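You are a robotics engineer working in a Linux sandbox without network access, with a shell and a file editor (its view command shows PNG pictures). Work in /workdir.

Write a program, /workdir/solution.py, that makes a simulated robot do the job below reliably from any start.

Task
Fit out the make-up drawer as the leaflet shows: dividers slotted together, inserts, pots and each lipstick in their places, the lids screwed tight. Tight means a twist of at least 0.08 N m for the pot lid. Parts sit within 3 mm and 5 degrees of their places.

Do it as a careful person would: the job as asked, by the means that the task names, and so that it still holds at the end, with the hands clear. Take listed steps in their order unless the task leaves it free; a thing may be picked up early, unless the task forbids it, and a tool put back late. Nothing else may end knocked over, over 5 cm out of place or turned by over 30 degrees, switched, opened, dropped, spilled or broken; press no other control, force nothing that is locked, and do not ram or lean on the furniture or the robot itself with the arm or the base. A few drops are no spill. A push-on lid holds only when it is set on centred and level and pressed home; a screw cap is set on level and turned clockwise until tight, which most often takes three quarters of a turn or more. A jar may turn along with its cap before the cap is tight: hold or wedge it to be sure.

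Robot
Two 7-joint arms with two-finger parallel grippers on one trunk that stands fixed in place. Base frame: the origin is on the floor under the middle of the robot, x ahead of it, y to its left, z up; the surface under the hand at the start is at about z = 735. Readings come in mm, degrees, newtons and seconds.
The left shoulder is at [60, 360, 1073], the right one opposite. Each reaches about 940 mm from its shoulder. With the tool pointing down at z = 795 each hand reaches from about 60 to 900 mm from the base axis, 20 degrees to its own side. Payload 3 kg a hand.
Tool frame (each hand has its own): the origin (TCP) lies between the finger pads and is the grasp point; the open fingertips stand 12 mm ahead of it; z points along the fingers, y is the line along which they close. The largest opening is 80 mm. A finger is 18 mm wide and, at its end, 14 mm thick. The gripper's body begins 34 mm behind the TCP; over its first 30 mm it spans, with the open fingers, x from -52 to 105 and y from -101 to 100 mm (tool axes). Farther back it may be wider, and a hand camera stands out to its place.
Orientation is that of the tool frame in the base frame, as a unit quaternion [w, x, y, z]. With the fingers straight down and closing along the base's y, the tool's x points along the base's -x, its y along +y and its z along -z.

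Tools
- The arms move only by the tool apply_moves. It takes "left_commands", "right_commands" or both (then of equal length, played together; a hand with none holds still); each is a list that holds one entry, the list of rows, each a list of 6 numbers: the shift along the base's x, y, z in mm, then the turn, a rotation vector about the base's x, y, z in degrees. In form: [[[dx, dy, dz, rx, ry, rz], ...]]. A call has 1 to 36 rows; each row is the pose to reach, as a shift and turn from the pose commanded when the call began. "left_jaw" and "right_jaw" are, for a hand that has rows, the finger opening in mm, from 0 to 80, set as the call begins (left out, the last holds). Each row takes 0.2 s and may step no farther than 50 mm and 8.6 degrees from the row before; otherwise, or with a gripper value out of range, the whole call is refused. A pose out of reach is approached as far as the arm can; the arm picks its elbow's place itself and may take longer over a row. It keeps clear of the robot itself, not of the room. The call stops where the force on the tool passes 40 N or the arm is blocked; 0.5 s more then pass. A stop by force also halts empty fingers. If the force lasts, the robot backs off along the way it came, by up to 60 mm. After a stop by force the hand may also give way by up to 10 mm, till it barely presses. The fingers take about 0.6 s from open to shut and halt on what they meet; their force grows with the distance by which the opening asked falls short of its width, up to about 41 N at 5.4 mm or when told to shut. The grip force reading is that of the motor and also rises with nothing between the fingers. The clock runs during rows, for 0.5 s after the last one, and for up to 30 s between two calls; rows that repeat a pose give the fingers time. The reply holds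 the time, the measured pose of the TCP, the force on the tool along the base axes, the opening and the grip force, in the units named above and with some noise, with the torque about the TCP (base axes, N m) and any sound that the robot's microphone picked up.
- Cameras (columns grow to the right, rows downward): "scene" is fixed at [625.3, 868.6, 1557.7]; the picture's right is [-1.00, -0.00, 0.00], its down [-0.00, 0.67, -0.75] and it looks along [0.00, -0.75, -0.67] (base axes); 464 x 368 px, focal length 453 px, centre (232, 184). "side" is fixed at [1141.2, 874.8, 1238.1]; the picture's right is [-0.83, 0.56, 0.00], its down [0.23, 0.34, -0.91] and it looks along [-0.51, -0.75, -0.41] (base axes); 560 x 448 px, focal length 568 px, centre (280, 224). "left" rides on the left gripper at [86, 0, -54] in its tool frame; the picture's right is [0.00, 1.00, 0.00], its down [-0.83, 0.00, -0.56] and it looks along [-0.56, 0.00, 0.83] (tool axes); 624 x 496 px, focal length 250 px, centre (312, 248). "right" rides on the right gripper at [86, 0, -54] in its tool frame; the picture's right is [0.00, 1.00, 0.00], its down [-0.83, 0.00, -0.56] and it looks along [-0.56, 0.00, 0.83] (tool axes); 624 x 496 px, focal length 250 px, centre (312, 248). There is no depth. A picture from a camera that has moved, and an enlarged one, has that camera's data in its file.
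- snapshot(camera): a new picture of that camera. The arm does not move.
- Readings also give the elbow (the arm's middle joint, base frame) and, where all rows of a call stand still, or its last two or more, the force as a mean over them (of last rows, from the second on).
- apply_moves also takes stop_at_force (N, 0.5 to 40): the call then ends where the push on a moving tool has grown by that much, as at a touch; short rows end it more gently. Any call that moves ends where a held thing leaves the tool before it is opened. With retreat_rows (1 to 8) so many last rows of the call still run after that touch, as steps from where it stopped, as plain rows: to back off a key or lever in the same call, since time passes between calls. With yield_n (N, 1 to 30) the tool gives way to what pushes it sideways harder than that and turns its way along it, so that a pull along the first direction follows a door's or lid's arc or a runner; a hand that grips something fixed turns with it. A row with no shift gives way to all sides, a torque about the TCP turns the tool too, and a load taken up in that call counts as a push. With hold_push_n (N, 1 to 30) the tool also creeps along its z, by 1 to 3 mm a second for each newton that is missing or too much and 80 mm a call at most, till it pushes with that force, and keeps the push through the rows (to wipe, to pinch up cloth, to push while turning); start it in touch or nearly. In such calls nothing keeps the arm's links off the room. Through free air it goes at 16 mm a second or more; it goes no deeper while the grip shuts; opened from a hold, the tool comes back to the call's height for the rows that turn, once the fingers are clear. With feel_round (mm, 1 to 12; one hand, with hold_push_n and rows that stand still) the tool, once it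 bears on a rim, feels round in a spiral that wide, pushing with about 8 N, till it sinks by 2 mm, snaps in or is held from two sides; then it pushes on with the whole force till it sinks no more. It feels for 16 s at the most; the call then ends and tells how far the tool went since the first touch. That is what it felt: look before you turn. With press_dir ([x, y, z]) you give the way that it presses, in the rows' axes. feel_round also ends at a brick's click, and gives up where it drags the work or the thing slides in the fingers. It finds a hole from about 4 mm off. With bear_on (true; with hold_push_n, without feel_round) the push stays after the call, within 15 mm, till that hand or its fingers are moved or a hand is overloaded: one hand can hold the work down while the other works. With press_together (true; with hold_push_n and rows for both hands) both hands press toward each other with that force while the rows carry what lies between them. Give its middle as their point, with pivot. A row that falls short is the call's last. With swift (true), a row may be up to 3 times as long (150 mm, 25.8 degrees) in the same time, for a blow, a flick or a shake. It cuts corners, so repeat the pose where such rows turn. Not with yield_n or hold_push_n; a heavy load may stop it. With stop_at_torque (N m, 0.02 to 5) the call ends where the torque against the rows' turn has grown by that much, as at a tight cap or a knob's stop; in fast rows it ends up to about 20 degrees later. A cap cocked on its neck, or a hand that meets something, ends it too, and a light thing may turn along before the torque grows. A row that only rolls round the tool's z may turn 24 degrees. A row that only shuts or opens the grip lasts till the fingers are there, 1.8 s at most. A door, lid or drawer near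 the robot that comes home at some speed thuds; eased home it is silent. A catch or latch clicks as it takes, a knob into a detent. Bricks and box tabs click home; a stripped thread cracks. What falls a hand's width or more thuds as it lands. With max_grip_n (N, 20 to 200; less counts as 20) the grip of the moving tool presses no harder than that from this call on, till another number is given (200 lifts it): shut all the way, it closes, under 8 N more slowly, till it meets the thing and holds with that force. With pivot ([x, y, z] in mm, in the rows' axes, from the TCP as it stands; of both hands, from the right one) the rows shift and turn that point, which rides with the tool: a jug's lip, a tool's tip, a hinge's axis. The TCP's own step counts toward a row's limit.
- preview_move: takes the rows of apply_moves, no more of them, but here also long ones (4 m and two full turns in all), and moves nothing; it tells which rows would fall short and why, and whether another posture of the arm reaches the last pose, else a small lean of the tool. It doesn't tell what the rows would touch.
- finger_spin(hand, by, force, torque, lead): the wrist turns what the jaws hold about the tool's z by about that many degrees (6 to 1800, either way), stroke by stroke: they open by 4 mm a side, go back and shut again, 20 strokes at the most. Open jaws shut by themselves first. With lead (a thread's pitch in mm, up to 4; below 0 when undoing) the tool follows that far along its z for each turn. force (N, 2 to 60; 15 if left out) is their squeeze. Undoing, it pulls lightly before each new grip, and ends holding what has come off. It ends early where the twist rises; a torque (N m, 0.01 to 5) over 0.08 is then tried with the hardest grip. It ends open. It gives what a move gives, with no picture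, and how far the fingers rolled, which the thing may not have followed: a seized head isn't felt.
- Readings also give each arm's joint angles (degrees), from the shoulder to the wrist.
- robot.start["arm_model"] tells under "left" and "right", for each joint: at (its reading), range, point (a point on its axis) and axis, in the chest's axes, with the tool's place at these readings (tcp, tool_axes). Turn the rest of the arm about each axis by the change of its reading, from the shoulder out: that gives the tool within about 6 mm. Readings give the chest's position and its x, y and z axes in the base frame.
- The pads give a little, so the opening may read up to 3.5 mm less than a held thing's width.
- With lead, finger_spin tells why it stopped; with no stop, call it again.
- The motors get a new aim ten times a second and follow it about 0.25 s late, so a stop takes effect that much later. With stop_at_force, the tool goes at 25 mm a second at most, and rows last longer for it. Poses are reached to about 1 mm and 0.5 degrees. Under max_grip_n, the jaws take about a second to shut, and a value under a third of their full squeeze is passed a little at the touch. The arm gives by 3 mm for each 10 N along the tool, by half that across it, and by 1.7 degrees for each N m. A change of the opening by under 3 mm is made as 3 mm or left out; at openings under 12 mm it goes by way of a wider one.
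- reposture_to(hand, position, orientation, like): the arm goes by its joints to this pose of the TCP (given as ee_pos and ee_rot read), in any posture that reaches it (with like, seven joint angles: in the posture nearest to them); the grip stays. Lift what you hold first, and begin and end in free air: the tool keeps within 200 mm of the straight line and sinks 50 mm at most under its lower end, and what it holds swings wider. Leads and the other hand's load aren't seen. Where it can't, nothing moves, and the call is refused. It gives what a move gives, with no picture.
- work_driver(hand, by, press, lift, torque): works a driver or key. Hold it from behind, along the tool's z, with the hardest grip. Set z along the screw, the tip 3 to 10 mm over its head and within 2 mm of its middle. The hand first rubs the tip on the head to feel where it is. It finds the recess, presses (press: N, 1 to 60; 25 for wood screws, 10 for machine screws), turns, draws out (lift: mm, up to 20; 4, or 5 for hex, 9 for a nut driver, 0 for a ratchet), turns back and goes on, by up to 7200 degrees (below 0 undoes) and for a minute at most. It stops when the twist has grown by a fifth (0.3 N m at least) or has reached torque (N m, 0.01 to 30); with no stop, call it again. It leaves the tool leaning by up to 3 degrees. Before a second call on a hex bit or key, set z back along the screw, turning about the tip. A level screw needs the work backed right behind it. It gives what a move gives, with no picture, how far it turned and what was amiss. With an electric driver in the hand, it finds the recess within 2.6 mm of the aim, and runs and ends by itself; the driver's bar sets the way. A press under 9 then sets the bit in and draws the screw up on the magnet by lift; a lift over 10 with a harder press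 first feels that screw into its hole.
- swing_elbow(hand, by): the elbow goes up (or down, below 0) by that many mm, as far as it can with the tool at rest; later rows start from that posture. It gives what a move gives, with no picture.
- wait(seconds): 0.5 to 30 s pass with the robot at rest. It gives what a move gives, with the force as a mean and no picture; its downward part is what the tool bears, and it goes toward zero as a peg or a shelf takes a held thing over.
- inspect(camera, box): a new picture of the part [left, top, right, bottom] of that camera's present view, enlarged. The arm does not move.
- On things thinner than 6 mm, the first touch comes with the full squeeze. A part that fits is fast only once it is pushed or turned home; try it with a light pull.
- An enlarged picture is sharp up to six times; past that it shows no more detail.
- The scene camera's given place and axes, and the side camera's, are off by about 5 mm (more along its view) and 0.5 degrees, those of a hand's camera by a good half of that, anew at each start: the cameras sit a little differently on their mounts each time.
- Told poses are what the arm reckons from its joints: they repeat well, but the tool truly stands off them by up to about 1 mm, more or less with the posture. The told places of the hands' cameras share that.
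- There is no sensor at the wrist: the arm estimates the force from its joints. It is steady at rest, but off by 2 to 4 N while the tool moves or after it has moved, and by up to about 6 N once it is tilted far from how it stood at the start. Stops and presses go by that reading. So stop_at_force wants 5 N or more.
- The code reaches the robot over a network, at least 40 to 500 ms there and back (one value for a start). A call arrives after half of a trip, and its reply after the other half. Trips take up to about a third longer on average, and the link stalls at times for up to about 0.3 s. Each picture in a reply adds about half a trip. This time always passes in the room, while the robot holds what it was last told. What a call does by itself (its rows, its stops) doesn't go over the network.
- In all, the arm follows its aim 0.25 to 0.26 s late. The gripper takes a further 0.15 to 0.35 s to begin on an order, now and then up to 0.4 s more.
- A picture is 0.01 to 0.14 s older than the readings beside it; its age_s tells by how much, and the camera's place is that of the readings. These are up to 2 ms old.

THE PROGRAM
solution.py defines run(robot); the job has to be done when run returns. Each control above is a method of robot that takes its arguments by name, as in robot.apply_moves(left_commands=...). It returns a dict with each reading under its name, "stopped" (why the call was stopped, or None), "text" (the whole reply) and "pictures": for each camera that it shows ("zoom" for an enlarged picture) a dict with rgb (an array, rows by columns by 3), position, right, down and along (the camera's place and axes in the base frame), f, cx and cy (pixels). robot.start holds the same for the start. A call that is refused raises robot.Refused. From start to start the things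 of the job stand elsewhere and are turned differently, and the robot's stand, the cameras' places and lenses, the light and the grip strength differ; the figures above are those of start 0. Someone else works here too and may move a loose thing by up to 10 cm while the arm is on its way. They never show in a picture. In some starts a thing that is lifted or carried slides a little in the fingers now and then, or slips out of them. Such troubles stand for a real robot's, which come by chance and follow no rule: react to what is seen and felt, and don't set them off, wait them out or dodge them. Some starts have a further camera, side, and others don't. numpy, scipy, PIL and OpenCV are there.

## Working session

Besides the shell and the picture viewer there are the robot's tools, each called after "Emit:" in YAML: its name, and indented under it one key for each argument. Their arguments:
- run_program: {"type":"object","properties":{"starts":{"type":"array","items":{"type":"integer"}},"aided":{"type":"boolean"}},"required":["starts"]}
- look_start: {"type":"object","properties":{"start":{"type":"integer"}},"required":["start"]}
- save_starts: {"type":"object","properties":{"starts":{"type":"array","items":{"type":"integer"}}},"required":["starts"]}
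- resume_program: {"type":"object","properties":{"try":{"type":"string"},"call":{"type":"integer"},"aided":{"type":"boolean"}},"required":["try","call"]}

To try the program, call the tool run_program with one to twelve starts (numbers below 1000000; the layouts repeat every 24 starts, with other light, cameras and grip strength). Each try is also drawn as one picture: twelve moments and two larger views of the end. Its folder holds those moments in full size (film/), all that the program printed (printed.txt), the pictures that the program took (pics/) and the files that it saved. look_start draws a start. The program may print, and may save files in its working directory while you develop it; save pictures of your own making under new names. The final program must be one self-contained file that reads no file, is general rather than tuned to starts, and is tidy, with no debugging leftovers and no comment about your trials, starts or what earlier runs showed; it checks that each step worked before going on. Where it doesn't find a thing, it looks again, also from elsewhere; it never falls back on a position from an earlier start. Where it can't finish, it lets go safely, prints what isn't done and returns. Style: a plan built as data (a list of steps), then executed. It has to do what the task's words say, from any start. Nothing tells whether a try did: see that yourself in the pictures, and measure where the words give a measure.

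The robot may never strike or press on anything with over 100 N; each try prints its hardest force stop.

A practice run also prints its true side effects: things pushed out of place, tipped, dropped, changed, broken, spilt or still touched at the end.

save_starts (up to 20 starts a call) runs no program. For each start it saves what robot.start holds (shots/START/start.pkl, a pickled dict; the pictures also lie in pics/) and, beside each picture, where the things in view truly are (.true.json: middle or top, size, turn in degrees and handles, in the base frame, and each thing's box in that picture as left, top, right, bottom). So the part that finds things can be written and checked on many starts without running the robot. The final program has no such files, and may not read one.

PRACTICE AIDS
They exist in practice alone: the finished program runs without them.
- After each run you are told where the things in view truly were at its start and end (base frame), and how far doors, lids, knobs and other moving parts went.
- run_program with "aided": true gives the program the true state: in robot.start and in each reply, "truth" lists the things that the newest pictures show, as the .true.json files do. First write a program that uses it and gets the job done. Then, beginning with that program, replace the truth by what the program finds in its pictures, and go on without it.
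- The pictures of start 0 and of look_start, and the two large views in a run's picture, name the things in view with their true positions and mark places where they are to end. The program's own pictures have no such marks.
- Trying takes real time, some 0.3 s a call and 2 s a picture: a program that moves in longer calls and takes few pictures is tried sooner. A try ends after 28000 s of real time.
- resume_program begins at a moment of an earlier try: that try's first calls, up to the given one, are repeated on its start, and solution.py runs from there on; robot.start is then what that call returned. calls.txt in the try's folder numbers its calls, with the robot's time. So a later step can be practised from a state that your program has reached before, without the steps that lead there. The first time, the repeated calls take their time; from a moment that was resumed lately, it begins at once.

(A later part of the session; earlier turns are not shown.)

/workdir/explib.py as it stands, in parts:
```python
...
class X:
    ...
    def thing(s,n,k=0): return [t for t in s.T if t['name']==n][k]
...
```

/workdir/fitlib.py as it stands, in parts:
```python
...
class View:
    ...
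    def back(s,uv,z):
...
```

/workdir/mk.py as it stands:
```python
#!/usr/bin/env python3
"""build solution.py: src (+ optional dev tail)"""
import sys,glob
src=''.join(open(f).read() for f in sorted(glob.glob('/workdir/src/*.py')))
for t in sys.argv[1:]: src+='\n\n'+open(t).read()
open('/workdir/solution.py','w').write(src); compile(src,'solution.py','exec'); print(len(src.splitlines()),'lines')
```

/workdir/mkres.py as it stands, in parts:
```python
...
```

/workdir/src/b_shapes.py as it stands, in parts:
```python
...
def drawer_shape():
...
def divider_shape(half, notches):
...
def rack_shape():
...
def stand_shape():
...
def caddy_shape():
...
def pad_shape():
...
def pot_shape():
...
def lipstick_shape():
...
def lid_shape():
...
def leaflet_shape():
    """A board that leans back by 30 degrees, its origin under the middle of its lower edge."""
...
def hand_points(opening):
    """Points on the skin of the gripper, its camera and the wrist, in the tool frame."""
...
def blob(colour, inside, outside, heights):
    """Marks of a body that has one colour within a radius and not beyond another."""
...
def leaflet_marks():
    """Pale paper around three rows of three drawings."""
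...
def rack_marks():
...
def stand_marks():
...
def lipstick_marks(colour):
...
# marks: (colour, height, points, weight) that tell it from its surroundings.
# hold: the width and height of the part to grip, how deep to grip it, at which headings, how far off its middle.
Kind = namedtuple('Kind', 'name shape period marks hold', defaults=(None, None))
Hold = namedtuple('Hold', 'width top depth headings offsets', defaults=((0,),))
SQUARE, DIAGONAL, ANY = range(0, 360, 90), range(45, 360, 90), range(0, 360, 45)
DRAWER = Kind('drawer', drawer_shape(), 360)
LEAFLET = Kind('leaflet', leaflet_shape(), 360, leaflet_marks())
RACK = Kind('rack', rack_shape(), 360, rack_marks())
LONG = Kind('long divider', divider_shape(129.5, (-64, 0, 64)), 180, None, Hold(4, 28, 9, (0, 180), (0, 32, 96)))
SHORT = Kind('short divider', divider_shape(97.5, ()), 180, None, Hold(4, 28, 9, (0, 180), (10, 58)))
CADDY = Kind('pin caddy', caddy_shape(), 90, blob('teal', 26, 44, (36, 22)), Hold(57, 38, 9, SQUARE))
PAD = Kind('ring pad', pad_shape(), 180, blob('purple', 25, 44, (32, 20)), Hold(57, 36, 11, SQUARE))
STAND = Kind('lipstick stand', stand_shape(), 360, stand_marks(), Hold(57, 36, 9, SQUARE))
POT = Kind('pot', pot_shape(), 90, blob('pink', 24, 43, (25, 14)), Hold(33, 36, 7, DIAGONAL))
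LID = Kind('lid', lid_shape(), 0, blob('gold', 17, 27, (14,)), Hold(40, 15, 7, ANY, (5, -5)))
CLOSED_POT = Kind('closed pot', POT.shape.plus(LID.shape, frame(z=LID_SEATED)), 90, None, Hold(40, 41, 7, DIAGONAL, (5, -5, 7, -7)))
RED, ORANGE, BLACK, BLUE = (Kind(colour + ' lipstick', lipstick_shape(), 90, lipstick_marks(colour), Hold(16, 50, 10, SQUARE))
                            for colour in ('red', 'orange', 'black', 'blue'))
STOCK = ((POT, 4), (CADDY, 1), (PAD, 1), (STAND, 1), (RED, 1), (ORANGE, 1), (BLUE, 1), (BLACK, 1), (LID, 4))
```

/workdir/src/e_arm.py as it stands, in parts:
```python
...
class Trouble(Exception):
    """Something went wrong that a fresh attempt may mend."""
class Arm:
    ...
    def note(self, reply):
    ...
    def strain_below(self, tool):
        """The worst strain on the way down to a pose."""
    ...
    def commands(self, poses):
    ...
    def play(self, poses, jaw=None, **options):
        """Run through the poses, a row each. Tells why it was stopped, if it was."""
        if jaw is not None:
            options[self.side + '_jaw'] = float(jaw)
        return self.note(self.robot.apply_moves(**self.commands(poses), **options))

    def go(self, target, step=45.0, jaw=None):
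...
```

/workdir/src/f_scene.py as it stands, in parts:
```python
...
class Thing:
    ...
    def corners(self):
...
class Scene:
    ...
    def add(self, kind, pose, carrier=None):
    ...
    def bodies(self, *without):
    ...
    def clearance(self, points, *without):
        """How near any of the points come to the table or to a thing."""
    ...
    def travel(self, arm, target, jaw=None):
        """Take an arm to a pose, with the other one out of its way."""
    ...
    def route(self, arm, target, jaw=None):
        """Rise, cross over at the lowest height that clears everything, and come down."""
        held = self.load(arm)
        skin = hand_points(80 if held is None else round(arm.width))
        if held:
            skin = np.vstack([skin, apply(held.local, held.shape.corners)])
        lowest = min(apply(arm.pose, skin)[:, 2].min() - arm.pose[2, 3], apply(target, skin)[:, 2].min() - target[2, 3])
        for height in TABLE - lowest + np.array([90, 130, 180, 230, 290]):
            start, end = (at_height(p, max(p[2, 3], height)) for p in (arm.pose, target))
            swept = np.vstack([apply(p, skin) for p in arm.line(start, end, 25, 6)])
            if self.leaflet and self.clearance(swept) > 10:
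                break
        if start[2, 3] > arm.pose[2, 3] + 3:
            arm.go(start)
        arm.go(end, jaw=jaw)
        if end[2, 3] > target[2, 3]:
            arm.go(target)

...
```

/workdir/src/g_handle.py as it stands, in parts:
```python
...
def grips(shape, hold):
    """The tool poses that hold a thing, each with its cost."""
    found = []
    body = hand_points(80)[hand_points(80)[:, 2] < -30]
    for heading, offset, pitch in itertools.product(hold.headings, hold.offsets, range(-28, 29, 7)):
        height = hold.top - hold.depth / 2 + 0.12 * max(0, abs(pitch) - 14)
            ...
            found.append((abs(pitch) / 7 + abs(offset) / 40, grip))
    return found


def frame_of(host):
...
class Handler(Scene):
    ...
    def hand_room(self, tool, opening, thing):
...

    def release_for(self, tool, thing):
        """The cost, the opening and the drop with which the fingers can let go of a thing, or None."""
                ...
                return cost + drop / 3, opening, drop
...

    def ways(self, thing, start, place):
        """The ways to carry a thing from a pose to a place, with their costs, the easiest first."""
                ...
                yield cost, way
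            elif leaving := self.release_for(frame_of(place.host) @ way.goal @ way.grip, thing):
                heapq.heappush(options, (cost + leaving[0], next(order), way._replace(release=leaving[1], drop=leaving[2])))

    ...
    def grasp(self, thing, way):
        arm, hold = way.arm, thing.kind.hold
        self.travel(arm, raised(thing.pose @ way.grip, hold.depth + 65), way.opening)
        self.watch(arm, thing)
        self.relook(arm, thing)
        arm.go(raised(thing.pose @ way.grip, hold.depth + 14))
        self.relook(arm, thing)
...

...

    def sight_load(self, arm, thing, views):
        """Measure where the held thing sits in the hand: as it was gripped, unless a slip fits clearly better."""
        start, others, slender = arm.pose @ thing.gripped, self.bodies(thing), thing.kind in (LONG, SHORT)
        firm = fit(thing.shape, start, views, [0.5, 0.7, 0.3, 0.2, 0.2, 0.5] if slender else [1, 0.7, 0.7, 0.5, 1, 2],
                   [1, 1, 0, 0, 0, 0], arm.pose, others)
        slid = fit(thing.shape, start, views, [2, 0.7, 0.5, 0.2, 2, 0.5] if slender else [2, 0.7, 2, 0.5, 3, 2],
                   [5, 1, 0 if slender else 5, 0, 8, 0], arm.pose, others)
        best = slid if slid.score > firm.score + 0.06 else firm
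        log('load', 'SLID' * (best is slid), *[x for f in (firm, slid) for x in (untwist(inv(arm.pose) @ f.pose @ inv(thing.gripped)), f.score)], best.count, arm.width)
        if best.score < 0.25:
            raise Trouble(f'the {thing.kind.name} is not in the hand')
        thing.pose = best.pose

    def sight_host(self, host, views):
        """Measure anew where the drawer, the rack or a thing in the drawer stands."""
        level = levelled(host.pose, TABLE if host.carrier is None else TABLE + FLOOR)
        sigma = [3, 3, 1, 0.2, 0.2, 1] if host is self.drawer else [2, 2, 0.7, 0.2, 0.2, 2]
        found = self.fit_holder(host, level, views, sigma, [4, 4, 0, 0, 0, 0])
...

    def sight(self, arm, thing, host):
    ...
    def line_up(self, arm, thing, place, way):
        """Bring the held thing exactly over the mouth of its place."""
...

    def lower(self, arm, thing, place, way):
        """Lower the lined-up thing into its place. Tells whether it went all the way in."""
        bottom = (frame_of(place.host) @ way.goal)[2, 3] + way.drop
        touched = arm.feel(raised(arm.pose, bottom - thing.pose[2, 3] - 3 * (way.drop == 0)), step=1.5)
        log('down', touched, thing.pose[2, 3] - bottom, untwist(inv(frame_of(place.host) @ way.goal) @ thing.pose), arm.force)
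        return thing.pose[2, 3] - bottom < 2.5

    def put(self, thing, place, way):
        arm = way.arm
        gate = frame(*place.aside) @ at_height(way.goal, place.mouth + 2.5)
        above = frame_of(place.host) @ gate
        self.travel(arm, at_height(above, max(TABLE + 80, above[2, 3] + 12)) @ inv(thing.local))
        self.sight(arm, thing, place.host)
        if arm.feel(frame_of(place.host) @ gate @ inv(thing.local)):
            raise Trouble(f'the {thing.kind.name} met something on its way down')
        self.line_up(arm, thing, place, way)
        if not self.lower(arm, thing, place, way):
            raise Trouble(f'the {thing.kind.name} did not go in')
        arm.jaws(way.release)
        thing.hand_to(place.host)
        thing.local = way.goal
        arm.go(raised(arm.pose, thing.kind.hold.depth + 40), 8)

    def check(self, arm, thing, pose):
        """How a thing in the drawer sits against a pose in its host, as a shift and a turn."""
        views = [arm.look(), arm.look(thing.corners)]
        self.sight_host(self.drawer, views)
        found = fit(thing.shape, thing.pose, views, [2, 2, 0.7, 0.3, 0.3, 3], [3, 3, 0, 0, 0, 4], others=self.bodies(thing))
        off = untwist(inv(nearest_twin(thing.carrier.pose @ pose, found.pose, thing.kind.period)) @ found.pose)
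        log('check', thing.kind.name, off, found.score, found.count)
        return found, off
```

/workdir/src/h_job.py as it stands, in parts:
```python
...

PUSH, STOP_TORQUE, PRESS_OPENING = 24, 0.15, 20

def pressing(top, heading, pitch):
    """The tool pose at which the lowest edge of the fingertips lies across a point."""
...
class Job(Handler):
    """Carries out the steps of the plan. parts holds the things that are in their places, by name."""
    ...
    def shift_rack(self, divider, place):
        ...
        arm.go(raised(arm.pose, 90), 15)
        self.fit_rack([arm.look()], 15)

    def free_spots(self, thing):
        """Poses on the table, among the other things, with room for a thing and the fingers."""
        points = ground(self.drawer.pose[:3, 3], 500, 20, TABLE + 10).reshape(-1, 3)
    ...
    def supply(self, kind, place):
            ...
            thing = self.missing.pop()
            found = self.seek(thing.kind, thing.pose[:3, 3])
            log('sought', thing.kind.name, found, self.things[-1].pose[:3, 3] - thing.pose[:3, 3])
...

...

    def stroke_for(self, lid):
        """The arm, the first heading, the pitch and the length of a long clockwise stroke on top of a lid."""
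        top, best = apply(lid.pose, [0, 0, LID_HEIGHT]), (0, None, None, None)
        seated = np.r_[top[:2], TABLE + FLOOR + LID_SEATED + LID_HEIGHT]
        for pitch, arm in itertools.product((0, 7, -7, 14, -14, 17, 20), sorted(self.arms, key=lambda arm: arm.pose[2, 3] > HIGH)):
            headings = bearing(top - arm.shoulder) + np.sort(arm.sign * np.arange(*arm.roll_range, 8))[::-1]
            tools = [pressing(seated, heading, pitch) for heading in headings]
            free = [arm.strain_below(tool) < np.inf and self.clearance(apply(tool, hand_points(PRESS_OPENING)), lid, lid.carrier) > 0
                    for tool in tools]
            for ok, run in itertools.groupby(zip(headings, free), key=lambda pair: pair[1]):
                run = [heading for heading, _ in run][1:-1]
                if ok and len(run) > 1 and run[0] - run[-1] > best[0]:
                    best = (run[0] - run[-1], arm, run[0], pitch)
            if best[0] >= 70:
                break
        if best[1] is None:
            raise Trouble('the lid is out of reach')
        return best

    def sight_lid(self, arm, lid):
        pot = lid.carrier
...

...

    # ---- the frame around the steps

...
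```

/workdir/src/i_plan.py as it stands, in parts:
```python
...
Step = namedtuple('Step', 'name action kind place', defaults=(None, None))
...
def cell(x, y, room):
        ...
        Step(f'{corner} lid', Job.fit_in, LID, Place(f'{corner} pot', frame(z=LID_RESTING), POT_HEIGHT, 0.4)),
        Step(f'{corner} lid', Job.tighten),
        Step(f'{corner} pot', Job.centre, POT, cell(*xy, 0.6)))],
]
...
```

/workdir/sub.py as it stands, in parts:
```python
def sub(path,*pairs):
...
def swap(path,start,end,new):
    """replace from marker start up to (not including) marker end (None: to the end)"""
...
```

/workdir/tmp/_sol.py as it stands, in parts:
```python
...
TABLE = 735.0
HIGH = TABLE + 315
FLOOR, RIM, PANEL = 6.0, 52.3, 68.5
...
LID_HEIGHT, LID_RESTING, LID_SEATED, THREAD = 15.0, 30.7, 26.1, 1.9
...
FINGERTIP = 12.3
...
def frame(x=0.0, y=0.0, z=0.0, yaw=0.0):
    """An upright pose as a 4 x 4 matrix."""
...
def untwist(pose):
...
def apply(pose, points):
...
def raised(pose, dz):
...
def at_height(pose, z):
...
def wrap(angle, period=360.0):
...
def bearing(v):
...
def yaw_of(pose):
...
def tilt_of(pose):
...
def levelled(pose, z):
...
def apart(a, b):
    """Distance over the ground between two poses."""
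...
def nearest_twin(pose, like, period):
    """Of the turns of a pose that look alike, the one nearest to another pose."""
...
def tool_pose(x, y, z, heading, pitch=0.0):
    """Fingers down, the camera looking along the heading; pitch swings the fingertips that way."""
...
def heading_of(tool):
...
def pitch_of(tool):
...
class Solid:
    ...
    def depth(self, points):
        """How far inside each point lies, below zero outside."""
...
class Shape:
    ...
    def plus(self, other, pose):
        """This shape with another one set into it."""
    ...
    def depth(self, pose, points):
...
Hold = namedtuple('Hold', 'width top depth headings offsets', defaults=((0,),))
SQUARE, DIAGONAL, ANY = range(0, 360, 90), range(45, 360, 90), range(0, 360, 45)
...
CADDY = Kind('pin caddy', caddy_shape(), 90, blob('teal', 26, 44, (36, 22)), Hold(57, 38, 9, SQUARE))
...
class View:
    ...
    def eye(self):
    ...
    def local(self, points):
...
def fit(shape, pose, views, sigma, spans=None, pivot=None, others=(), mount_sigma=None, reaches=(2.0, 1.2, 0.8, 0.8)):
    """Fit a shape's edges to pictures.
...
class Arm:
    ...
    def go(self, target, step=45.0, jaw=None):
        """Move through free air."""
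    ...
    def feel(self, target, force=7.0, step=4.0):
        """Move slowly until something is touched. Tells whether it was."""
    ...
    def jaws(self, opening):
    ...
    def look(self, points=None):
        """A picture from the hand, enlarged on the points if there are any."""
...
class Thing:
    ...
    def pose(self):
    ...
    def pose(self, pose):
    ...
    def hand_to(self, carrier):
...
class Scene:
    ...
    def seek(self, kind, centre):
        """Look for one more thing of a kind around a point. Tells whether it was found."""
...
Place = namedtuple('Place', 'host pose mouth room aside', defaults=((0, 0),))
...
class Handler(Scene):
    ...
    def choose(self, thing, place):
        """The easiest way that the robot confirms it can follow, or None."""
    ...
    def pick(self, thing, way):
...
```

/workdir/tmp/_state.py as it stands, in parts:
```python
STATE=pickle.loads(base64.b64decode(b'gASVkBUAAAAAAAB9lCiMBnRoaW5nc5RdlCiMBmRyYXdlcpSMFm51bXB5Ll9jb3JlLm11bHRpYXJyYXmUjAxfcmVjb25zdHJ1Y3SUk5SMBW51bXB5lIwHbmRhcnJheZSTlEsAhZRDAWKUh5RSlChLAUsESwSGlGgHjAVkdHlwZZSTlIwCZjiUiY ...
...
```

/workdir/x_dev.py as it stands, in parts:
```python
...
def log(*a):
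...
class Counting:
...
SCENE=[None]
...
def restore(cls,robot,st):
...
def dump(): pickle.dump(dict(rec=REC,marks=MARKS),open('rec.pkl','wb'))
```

View /workdir/runs/028_start14/film.png

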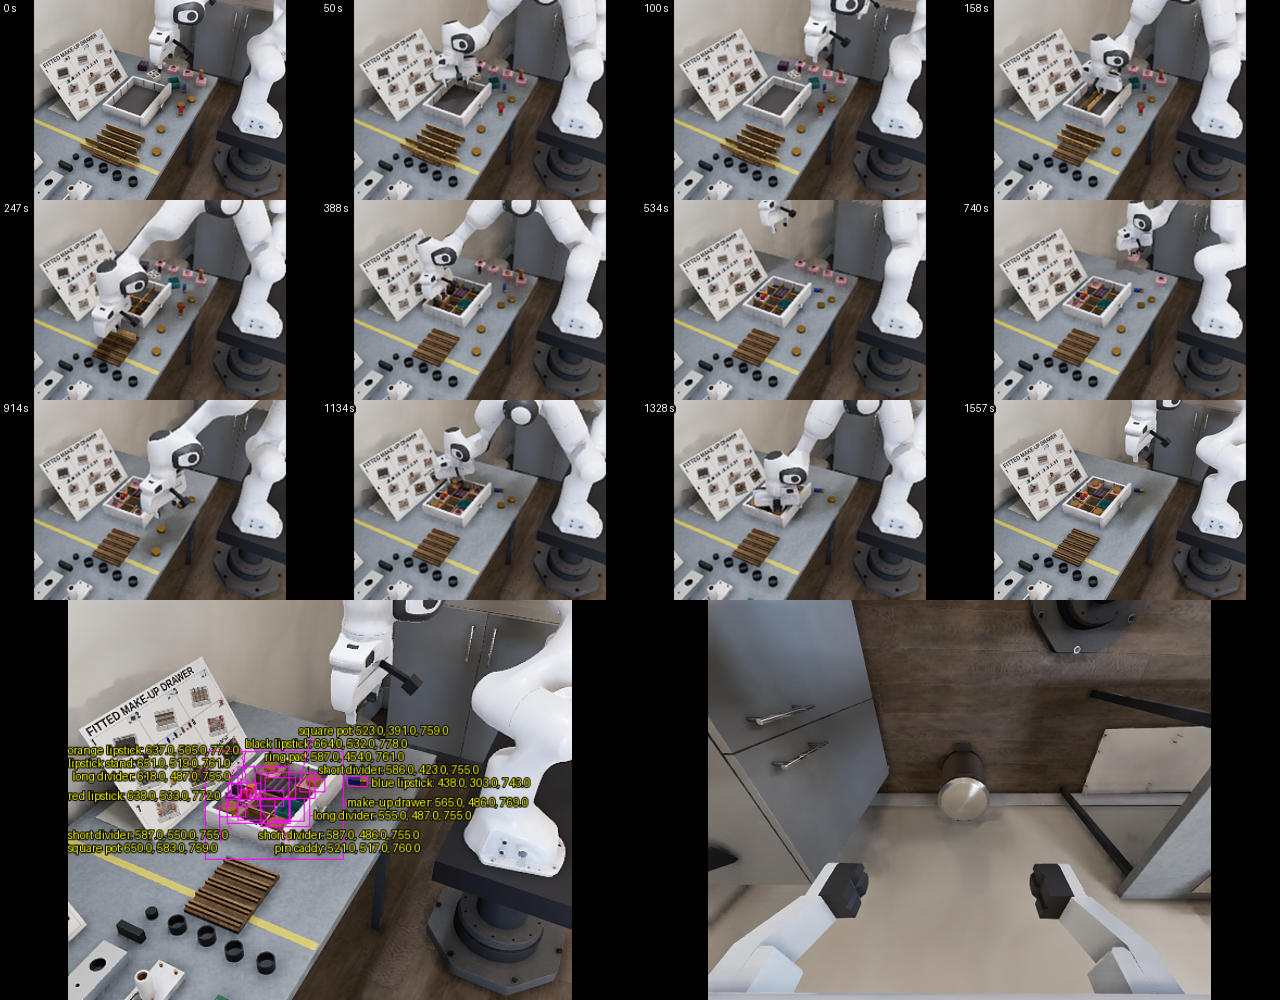

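```bash
cd /workdir
cat > x_i.py <<'EOF'
def run(robot):
    try:
        sc=restore(Job,Counting(robot),STATE); SCENE[0]=sc
        K=CADDY._replace(hold=Hold(57,38,28,SQUARE)); t=[t for t in sc.things if t.kind is CADDY][0]; t.kind=K
        for i in range(26):
            place=Place(None,levelled(t.pose,TABLE),TABLE,3); way=sc.choose(t,place); arm=way.arm
            try:
                sc.pick(t,way); log('phase up'); arm.go(raised(arm.pose,65)); p=arm.pose; log('phase over'); arm.go(frame(120,0,0)@p); log('phase back'); arm.go(p)
                v=[arm.look(np.vstack([t.corners,t.corners-[0,0,20]]))]
                f=max((fit(t.shape,raised(t.pose,-d),v,[2,.7,2,.5,3,2],[5,1,5,0,8,0],arm.pose) for d in (0,8,16)),key=lambda f:f.score)
                log('SLIDE',i,untwist(inv(arm.pose)@f.pose@inv(t.gripped)),f.score,arm.width); t.pose=f.pose
                arm.go(at_height(place.pose,TABLE+6)@inv(t.local)); arm.feel(raised(arm.pose,-10)); arm.jaws(way.release); t.hand_to(None); t.pose=levelled(t.pose,TABLE); arm.go(raised(arm.pose,70),15)
            except Trouble as e:
                log('OUT',i,e,arm.pose[2,3]-TABLE,arm.width); c=t.pose[:3,3]; sc.things.remove(t) if t in sc.things else 0; sc.missing=[]; arm.go(at_height(arm.pose,TABLE+150))
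                if not sc.seek(CADDY,c): break
                t=sc.things[-1]; t.kind=K; log('found',t.pose[:3,3]-c)
    except Exception: log(traceback.format_exc())
    dump()
EOF
python3 mkres.py 028_start14 6 x_i.py
```

```text
1617 lines
resume 028_start14 call 202
```

Emit:
resume_program:
  try: "028_start14"
  call: 202

```text
start 14: the program ran to its end; ended at 905 s after 483 calls; force stops 0; side effects: none; picture: runs/029_start14/film.png
truly, at the start (base frame, mm): make-up drawer middle [564.0, 485.0, 769.0], turned -90.0 degrees; long divider middle [508.0, 848.0, 759.0], turned 2.0 degrees; long divider middle [509.0, 813.0, 759.0], turned 2.0 degrees; short divider middle [510.0, 778.0, 759.0], turned 2.0 degrees; short divider middle [511.0, 743.0, 759.0], turned 2.0 degrees; short divider middle [512.0, 708.0, 759.0], turned 2.0 degrees; lipstick stand middle [610.0, 261.0, 755.0], turned -108.0 degrees; ring pad middle [718.0, 191.0, 755.0], turned -76.0 degrees; pin caddy middle [484.0, 267.0, 754.0], turned -141.0 degrees; red lipstick middle [354.0, 467.0, 760.0], turned 36.0 degrees; orange lipstick middle [382.0, 121.0, 760.0], turned -177.0 degrees; black lipstick middle [607.0, 196.0, 760.0], turned -62.0 degrees; blue lipstick middle [410.0, 294.0, 760.0], turned 107.0 degrees; square pot middle [359.0, 180.0, 753.0], turned -74.0 degrees; square pot middle [450.0, 152.0, 753.0], turned -72.0 degrees; square pot middle [543.0, 143.0, 753.0], turned -87.0 degrees
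truly, at the end (base frame, mm): make-up drawer middle [565.0, 486.0, 769.0], turned -90.0 degrees; long divider middle [618.0, 486.0, 755.0], turned -90.0 degrees; long divider middle [554.0, 486.0, 755.0], turned -90.0 degrees; short divider middle [587.0, 421.0, 755.0], turned 0.0 degrees; short divider middle [587.0, 485.0, 755.0], turned 0.0 degrees; short divider middle [586.0, 550.0, 755.0], turned 0.0 degrees; lipstick stand middle [621.0, 256.0, 755.0], turned -113.0 degrees; ring pad middle [718.0, 191.0, 755.0], turned -76.0 degrees; pin caddy middle [544.0, 309.0, 754.0], turned -6.0 degrees; red lipstick middle [354.0, 467.0, 760.0], turned 36.0 degrees; orange lipstick middle [382.0, 121.0, 760.0], turned -177.0 degrees; black lipstick middle [607.0, 196.0, 760.0], turned -62.0 degrees; blue lipstick middle [410.0, 294.0, 760.0], turned 107.0 degrees; square pot middle [359.0, 180.0, 753.0], turned -74.0 degrees; square pot middle [450.0, 152.0, 753.0], turned -72.0 degrees; square pot middle [543.0, 143.0, 753.0], turned -87.0 degrees
```

```bash
cd /workdir && grep -E 'SLIDE|OUT|found|left the|Trace|Error' -B1 runs/029_start14/log.txt | grep -vE '^--|phase back' | cut -c1-150
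```

```text
[220/4] SLIDE 0 [-0.75 -0.12 -0.56  0.14 -1.06  0.36] 0.93 56.4
[238/8] SLIDE 1 [-0.67 -0.08 -0.79  0.05 -1.1   0.45] 0.94 56.4
[255/11]    stopped: stopped in row 6 (left hand): the held thing left the tool; the commanded pose is now the measured one
[255/11] OUT 2 the left arm was stopped on its way 111.8 46.5
[265/14] found [ -1.31  -0.31 -89.7 ]
[278/18] SLIDE 3 [-0.59 -0.06 -0.43 -0.24 -0.21  0.46] 0.89 56.4
[296/22] SLIDE 4 [-0.32 -0.05 -0.42 -0.04 -0.12  0.72] 0.88 56.7
[314/26] SLIDE 5 [-0.54 -0.11 -0.46 -0.22 -0.6   0.68] 0.93 56.7
[329/29] phase over
[330/29]    stopped: stopped in row 6 (left hand): the held thing left the tool; the commanded pose is now the measured one
[330/29] OUT 6 the left arm was stopped on its way 113.2 0.
[340/32] found [-122.32   27.15  -90.6 ]
[353/36] SLIDE 7 [-1.22 -0.16 -0.07  0.34 -1.16  0.39] 0.67 56.7
[371/40] SLIDE 8 [-1.24 -0.1  -0.04 -0.07 -1.06  0.03] 0.68 56.7
[389/44] SLIDE 9 [-1.08 -0.04  0.34 -0.02 -0.93 -1.3 ] 0.7 56.7
[407/48] SLIDE 10 [-1.21 -0.07  0.16  0.12 -1.   -0.12] 0.69 56.7
[425/52] SLIDE 11 [-0.63 -0.14 -0.71  0.21 -1.89 -0.58] 0.76 56.7
[440/55] phase over
[441/55]    stopped: stopped in row 5 (left hand): the held thing left the tool; the commanded pose is now the measured one
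[441/55] OUT 12 the left arm was stopped on its way 112.1 0.
[451/58] found [-55.27  12.83 -90.  ]
[465/62] SLIDE 13 [-0.94 -0.14 -0.06  0.28 -0.97  0.28] 0.81 56.7
[483/66] SLIDE 14 [-1.36 -0.23  0.18 -0.04 -0.87  0.15] 0.81 56.7
[501/70] SLIDE 15 [-0.79 -0.46 -0.48  0.77 -1.69  1.09] 0.76 56.7
[519/74] SLIDE 16 [-0.81 -0.24 -0.35  0.19 -1.35  0.68] 0.78 56.4
[537/78] SLIDE 17 [-0.83 -0.36 -0.2   0.67 -1.51  1.2 ] 0.8 56.4
[555/82] SLIDE 18 [-0.75 -0.41 -0.49  0.49 -1.78  1.35] 0.77 56.4
[573/86] SLIDE 19 [-0.25 -0.26  0.34  0.02 -1.03 -0.26] 0.74 56.7
[591/90] SLIDE 20 [-0.63 -0.33 -0.12  0.18 -1.31  0.39] 0.78 56.7
[609/94] SLIDE 21 [-0.61 -0.45 -0.72  0.28 -1.95  1.13] 0.79 56.7
[627/98] SLIDE 22 [-0.85 -0.24 -0.4   0.3  -1.39  0.45] 0.77 56.7
[645/102] SLIDE 23 [-0.9  -0.4  -0.56  0.33 -1.82  0.96] 0.8 56.7
[663/106] SLIDE 24 [-1.96 -0.13  0.14  0.06 -0.83 -0.21] 0.76 56.7
[681/110] SLIDE 25 [-0.82 -0.17 -0.03  0.18 -0.81  0.32] 0.8 56.7
```

```bash
cd /workdir
python3 - <<'EOF'
from sub import sub, swap
swap('b_shapes.py',"# hold: the width","STOCK =",'''# hold: the width and height of the part to grip, how deep to grip it, at which headings, how far off its middle.
Kind = namedtuple('Kind', 'name shape period marks hold', defaults=(None, None))
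Hold = namedtuple('Hold', 'width top depths headings offsets', defaults=((0,),))
SQUARE, DIAGONAL, ANY = range(0, 360, 90), range(45, 360, 90), range(0, 360, 45)
DRAWER = Kind('drawer', drawer_shape(), 360)
LEAFLET = Kind('leaflet', leaflet_shape(), 360, leaflet_marks())
RACK = Kind('rack', rack_shape(), 360, rack_marks())
LONG = Kind('long divider', divider_shape(129.5, (-64, 0, 64)), 180, None, Hold(4, 28, (17, 10), (0, 180), (0, 32, 96)))
SHORT = Kind('short divider', divider_shape(97.5, ()), 180, None, Hold(4, 28, (17, 10), (0, 180), (10, 58)))
CADDY = Kind('pin caddy', caddy_shape(), 90, blob('teal', 26, 44, (36, 22)), Hold(57, 38, (18,), SQUARE))
PAD = Kind('ring pad', pad_shape(), 180, blob('purple', 25, 44, (32, 20)), Hold(57, 36, (20,), SQUARE))
STAND = Kind('lipstick stand', stand_shape(), 360, stand_marks(), Hold(57, 36, (18,), SQUARE))
POT = Kind('pot', pot_shape(), 90, blob('pink', 24, 43, (25, 14)), Hold(33, 36, (8.5,), DIAGONAL))
LID = Kind('lid', lid_shape(), 0, blob('gold', 17, 27, (14,)), Hold(40, 15, (12.5, 9), ANY, (5, -5)))
RED, ORANGE, BLACK, BLUE = (Kind(f'{colour} lipstick', lipstick_shape(), 90, lipstick_marks(colour), Hold(16, 50, (19, 13), SQUARE))
                            for colour in ('red', 'orange', 'black', 'blue'))
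''')
swap('g_handle.py',"    for heading, offset, pitch in itertools.product(hold.headings","    return found",'''    for heading, offset, depth, pitch in itertools.product(hold.headings, hold.offsets, hold.depths, range(-28, 29, 7)):
        height = hold.top - depth + depth / 2 * np.cos(np.radians(pitch)) + 9 * abs(np.sin(np.radians(pitch)))
        grip = frame(0, 0, height, heading) @ tool_pose(-offset, 0, 0, 0, pitch) @ frame(z=depth / 2 - FINGERTIP)
        if shape.depth(np.eye(4), apply(grip, body)).max() < -5:
            found.append((abs(pitch) / 7 + abs(offset) / 40 + (hold.depths[0] - depth) / 3, grip))
''')
swap('g_handle.py',"    def release_for","    def ways",'''    def release_for(self, tool, thing, place):
        """The cost, the opening and the drop with which the fingers can let go of a thing, or None."""
        guided = min(0.55 * (place.mouth - place.pose[2, 3]), 15)
        for drop, (cost, slack) in itertools.product(np.arange(0, guided + 0.1, 2), ((0, 4), (0.3, 1.5))):
            opening = max(thing.kind.hold.width + 2 * slack, 13)
            if self.hand_room(raised(tool, drop), opening, thing) > 0.6:
                return cost + drop / 6, opening, drop
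        return None

''')
sub('g_handle.py',"way.goal @ way.grip, thing):","way.goal @ way.grip, thing, place):",
"hold.depth + 65","hold.depths[0] + 60","hold.depth + 14","hold.depths[0] + 12","thing.kind.hold.depth + 40","thing.kind.hold.depths[0] + 35")
swap('g_handle.py',"    def sight_load","    def sight_host",'''    def sight_load(self, arm, thing, views):
        """Measure where the held thing sits in the hand: as it was gripped, unless a slide fits clearly better."""
        start, others = arm.pose @ thing.gripped, self.bodies(thing)
        pivot = frame(*arm.pose[:3, 3], heading_of(arm.pose))
        sigma = [0.5, 0.7, 0.3, 0.2, 0.2, 0.5] if thing.kind in (LONG, SHORT) else [1, 0.7, 0.7, 0.5, 1, 2]
        firm = fit(thing.shape, start, views, sigma, [1, 1, 0, 0, 0, 0], pivot, others)
        slid = max((fit(thing.shape, raised(start, -down), views, np.add(sigma, [0, 0, 2, 0, 2, 0]), [0, 1, 3, 0, 8, 0], pivot, others)
                    for down in (2, 7, 12)), key=lambda f: f.score)
        best = slid if slid.score > firm.score + 0.08 else firm
        log('load', 'SLID' * (best is slid), *[x for f in (firm, slid) for x in (untwist(inv(pivot) @ f.pose @ inv(start) @ pivot), f.score)], best.count, arm.width)
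        if best.score < 0.25:
            raise Trouble(f'the {thing.kind.name} is not to be seen in the hand')
        thing.pose = best.pose
        if best is slid:
            thing.gripped = thing.local

''')
swap('g_handle.py',"    def lower","    def check",'''    def lower(self, arm, thing, place, way):
        """Lower the lined-up thing into its place. Tells whether it went all the way in."""
        if thing.kind in (LONG, SHORT):
            # An end that misses its groove tips the divider in the fingers with hardly any force.
            arm.feel(raised(arm.pose, -13), step=1.5)
            self.sight_load(arm, thing, [arm.look()])
            if tilt_of(thing.pose) > 2.5:
                return False
        bottom = (frame_of(place.host) @ way.goal)[2, 3] + way.drop
        touched = arm.feel(raised(arm.pose, bottom - thing.pose[2, 3] - 3 * (way.drop == 0)), step=1.5)
        log('down', touched, thing.pose[2, 3] - bottom, untwist(inv(frame_of(place.host) @ way.goal) @ thing.pose), arm.force)
        return thing.pose[2, 3] - bottom < 2.5

    def put(self, thing, place, way):
        arm = way.arm
        gate = frame(*place.aside) @ at_height(way.goal, place.mouth + 2.5)
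        above = frame_of(place.host) @ gate
        self.travel(arm, at_height(above, max(TABLE + 72, above[2, 3] + 20)) @ inv(thing.local))
        self.sight(arm, thing, place.host)
        if arm.feel(frame_of(place.host) @ gate @ inv(thing.local)):
            raise Trouble(f'the {thing.kind.name} met something on its way down')
        for _ in range(4):
            self.line_up(arm, thing, place, way)
            start = arm.pose
            if self.lower(arm, thing, place, way):
                break
            log('RETRY')
            arm.go(raised(start, 3), 4)
        else:
            raise Trouble(f'the {thing.kind.name} did not go in')
        arm.jaws(way.release)
        thing.hand_to(place.host)
        thing.local = way.goal
        arm.go(raised(arm.pose, thing.kind.hold.depths[0] + 35), 8)

''')
sub('g_handle.py',"[2, 2, 0.7, 0.3, 0.3, 3], [3, 3, 0, 0, 0, 4], others=self.bodies(thing))","[2, 2, 0.7, 0.3, 0.3, 3], [3 * (thing.kind not in (LONG, SHORT)), 3, 0, 0, 0, 4],\n                    others=self.bodies(thing))")
sub('f_scene.py',"np.array([90, 130, 180, 230, 290])","np.array([68, 84, 120, 170, 230, 290])")
sub('e_arm.py','''        return self.note(self.robot.apply_moves(**self.commands(poses), **options))
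''','''        stopped = self.note(self.robot.apply_moves(**self.commands(poses), **options))
        if stopped and 'left the tool' in stopped:
            raise Trouble(f'something slipped out of the {self.side} hand')
        return stopped
''')
swap('h_job.py',"    def stroke_for","    def sight_lid",'''    def stroke_for(self, lid):
        """The length, the arm, the first heading and the pitch of a long clockwise stroke on top of a lid."""
        top, best = np.r_[lid.pose[:2, 3], TABLE + FLOOR + LID_SEATED + LID_HEIGHT], (0, None)
        skin = hand_points(PRESS_OPENING)
        for pitch, arm in itertools.product((0, 7, -7, 14, -14, 17, 20), sorted(self.arms, key=lambda arm: arm.pose[2, 3] > HIGH)):
            headings = bearing(top - arm.shoulder) + np.sort(arm.sign * np.arange(*arm.roll_range, 8))[::-1]
            tools = [pressing(top, heading, pitch) for heading in headings]
            free = [arm.strain_below(tool) < np.inf and self.clearance(apply(tool, skin), lid, lid.carrier) > -0.5 for tool in tools]
            for ok, run in itertools.groupby(zip(headings, free), key=lambda pair: pair[1]):
                run = [heading for heading, _ in run]
                if ok and run[0] - run[-1] - 8 > best[0]:
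                    best = (run[0] - run[-1] - 8, arm, run[0] - 4, pitch)
            if best[0] >= 70:
                break
        if best[1] is None:
            raise Trouble('the lid is out of reach')
        return best

''')
swap('h_job.py',"    def sight_lid","    # ---- the frame",'''    def sight_pot(self, arm, lid):
        """Measure anew where a pot stands with its lid on."""
        pot = lid.carrier
        views = [arm.look(np.vstack([pot.corners, lid.corners]))]
        level = levelled(pot.pose, TABLE + FLOOR)
        found = fit(pot.shape.plus(lid.shape, lid.local), level, views, [2, 2, 0.3, 0, 0, 3], [5, 5, 0, 0, 0, 7], others=self.bodies(lid, pot))
        log('pot', untwist(inv(self.drawer.pose) @ found.pose), found.score, found.count)
        if found.score < 0.35:
            raise Trouble('the lid is not on its pot')
        pot.pose = found.pose

    def hover(self, arm, lid, heading, pitch):
        self.travel(arm, raised(pressing(apply(lid.pose, [0, 0, LID_HEIGHT]), heading, pitch), 28), PRESS_OPENING)

    def rub(self, arm, lid, centre, turn, push, **options):
        """Press the fingertips on a lid, draw it to a centre and turn it there. Gives the turn and whether it was stopped."""
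        tool = pressing(apply(lid.pose, [0, 0, LID_HEIGHT]), heading_of(arm.pose), round(pitch_of(arm.pose) / 3) * 3)
        arm.go(raised(tool, 4), 8)
        if not arm.feel(raised(tool, -8), 6, 1.5):
            raise Trouble('the fingers did not meet the lid')
        lid.pose = raised(lid.pose, arm.pose[2, 3] - tool[2, 3])
        touch, down = inv(frame(*lid.pose[:2, 3])) @ arm.pose, dict(hold_push_n=push, press_dir=[0, 0, -1])
        arm.play([arm.pose] * 6, **down)
        start, turns = arm.pose, np.linspace(0, turn, int(abs(turn) / 8.3) + 2)
        rows = [at_height(frame(*centre, 0, angle) @ touch, start[2, 3]) for angle in np.r_[turns, turn]]
        stopped = arm.play(rows, **down, **options)
        turned = turn + wrap(heading_of(arm.pose) - heading_of(start) - turn / 2) - turn / 2
        log('rub', arm.side, round(pitch_of(tool)), turn, 'turned', turned, bool(stopped), 'z', lid.local[2, 3], arm.pose[2, 3] - start[2, 3], 'off', start[:3, 3] - tool[:3, 3], arm.pose[:2, 3] - (frame(*centre, 0, turned) @ touch)[:2, 3], arm.force)
        arm.play([raised(arm.pose, dz) for dz in (4, 12, 22, 32, 32)])
        return turned, bool(stopped)

    def tighten(self, step):
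        """Turn a lid clockwise until the torque rises, and once more to be sure that it does at once."""
        lid, limit, total = self.parts[step.name], 280, 0
        for _ in range(24):
            length, arm, heading, pitch = self.stroke_for(lid)
            self.hover(arm, lid, heading, pitch)
            self.sight_pot(arm, lid)
            centre = (self.drawer.pose @ step.place.pose)[:2, 3]
            turned, stopped = self.rub(arm, lid, centre, -min(length, limit), PUSH, stop_at_torque=STOP_TORQUE)
            total -= turned
            lid.local = frame(z=max(lid.local[2, 3] + turned * THREAD / 360, LID_SEATED))
            low = lid.local[2, 3] < LID_SEATED + 2
            if low and stopped and limit < 90:
                log('TIGHT after', total)
                return
            limit = 40 if low and (stopped or total > 900) else 280
        raise Trouble('the lid does not come tight')

    def centre(self, step):
        """Draw a closed pot back to the middle of its cell, with a push too light to loosen the lid."""
        lid = self.parts[step.name]
        length, arm, heading, pitch = self.stroke_for(lid)
        for _ in range(6):
            self.hover(arm, lid, heading - min(length / 2, 40), pitch)
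            self.sight_host(self.drawer, [arm.look()])
            self.sight_pot(arm, lid)
            goal = nearest_twin(self.drawer.pose @ step.place.pose, lid.carrier.pose, 90)
            turn = yaw_of(inv(lid.carrier.pose) @ goal)
            if apart(goal, lid.carrier.pose) < 1.5 and abs(turn) < 2.5:
                return
            self.rub(arm, lid, goal[:2, 3], turn, LIGHT_PUSH)
        raise Trouble('the pot does not stay in the middle of its cell')

''')
sub('h_job.py',"PUSH, STOP_TORQUE, PRESS_OPENING = 24, 0.15, 20","PUSH, LIGHT_PUSH, STOP_TORQUE, PRESS_OPENING = 24, 6, 0.15, 20",
'''                arm.look()
                arm.feel(raised(arm.pose, TABLE - 3 - thing.corners[:, 2].min()))
                arm.jaws(max(thing.kind.hold.width + 6, 13))
''','''                if arm.jaws(0) > 1.5:
                    arm.feel(raised(arm.pose, TABLE - 3 - thing.corners[:, 2].min()))
                    arm.jaws(max(thing.kind.hold.width + 6, 13))
                log('LET GO', thing.kind.name, thing.pose[:3, 3] - [0, 0, TABLE])
''',"            found = self.seek(","            found = thing.kind.marks and self.seek(")
sub('i_plan.py','''        Step(f'{corner} lid', Job.tighten),
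        Step(f'{corner} pot', Job.centre, POT, cell(*xy, 0.6)))],''','''        Step(f'{corner} lid', Job.tighten, LID, cell(*xy, 0)),
        Step(f'{corner} lid', Job.centre, LID, cell(*xy, 0)))],''')
EOF
python3 t13.py 0 1 2 4 7 8 12 14 16 21 22; python3 mk.py x_dev.py x_run.py
```

```text
0  l8o96 l11p21o97d14 l4o58 l5o58 l6o58 l3d10 r4d14 l4d12 l2 l2d4 l3 l5d14 l3 l1 l2 .[l288/0][l288/0][l288/0][l288/0] 3s
1  l5o96 l7o96d6 l3o58 l3o58 l4o58 l3d10 r3d14 l5d12 l3 l4d4 l4 r6d14 l7p21d14 r1 l2 .[l96/14][l288/0][l288/0][l288/0] 3s
2  NONE NONE r2 r3 NONE r7p-21d10 r7p-21d14 r3d12 r1 r2d4 r1 r12p-28d14 r10p-28d14 r11p-28d14 r11p-28d14 .[r288/0][r288/0][r288/0][r288/0] 2s
4  l6o96 l11o97d4 l3 l4o58 l5o58 l3d10 r3d14 l6d12 l1 l2d4 l2 l4d14 l3 l1 l1 .[l288/0][l288/0][l288/0][l288/0] 2s
7  l5o32 l5o96d6 l3o58 l4 l4 l3d10 r3d14 r7d12 l4 l5d4 l5 r5d14 l8p28d12 r1 r8p21d14 .[l88/20][l288/0][l288/0][l288/0] 4s
8  l9o96 l15p28o99d10 l4o58 l5o58 l7o58 l3d10 r4d14 r7d12 l2 l2d4 l3 r5d14 l4 r1 l2 .[l152/7][l288/0][l288/0][l288/0] 3s
12  l2 l3d6 l2 l2 l2 l3d10 l4d14 l7d12 l5p-28 l2d4 l1 l9p-28d14 l1 l2 l2 .[l288/0][l288/0][l288/0][l288/0] 2s
14  l2 l3d6 l2 l2 l2 l3d10 l4d14 l4d12 l4 l2d4 l1 l5d14 l1 l2 l3 .[l288/0][l288/0][l288/0][l288/0] 2s
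16  l5o96 l6o96d6 l3 l3 l4o58 l4d10 r3d14 l11d12 l4 l4d4 l5 r7d14 l8p28d12 r1 l2 .[l72/17][l288/0][l288/0][l288/0] 3s
21  l7o96 l10o96d12 l3o58 l4o58 l6o58 l3d10 r3d14 r7d12 l2 l2d4 l3 r5d14 l4 r1 l2 .[l152/7][l288/0][l288/0][l288/0] 3s
22  l8o96 l13p21o98d8 l3o58 l4o58 l6o58 l3d10 l3d14 l7d12 l1 l2d4 l2 l4d14 l3 r1 l2 .[l288/0][l288/0][l288/0][l288/0] 2s
1637 lines
```

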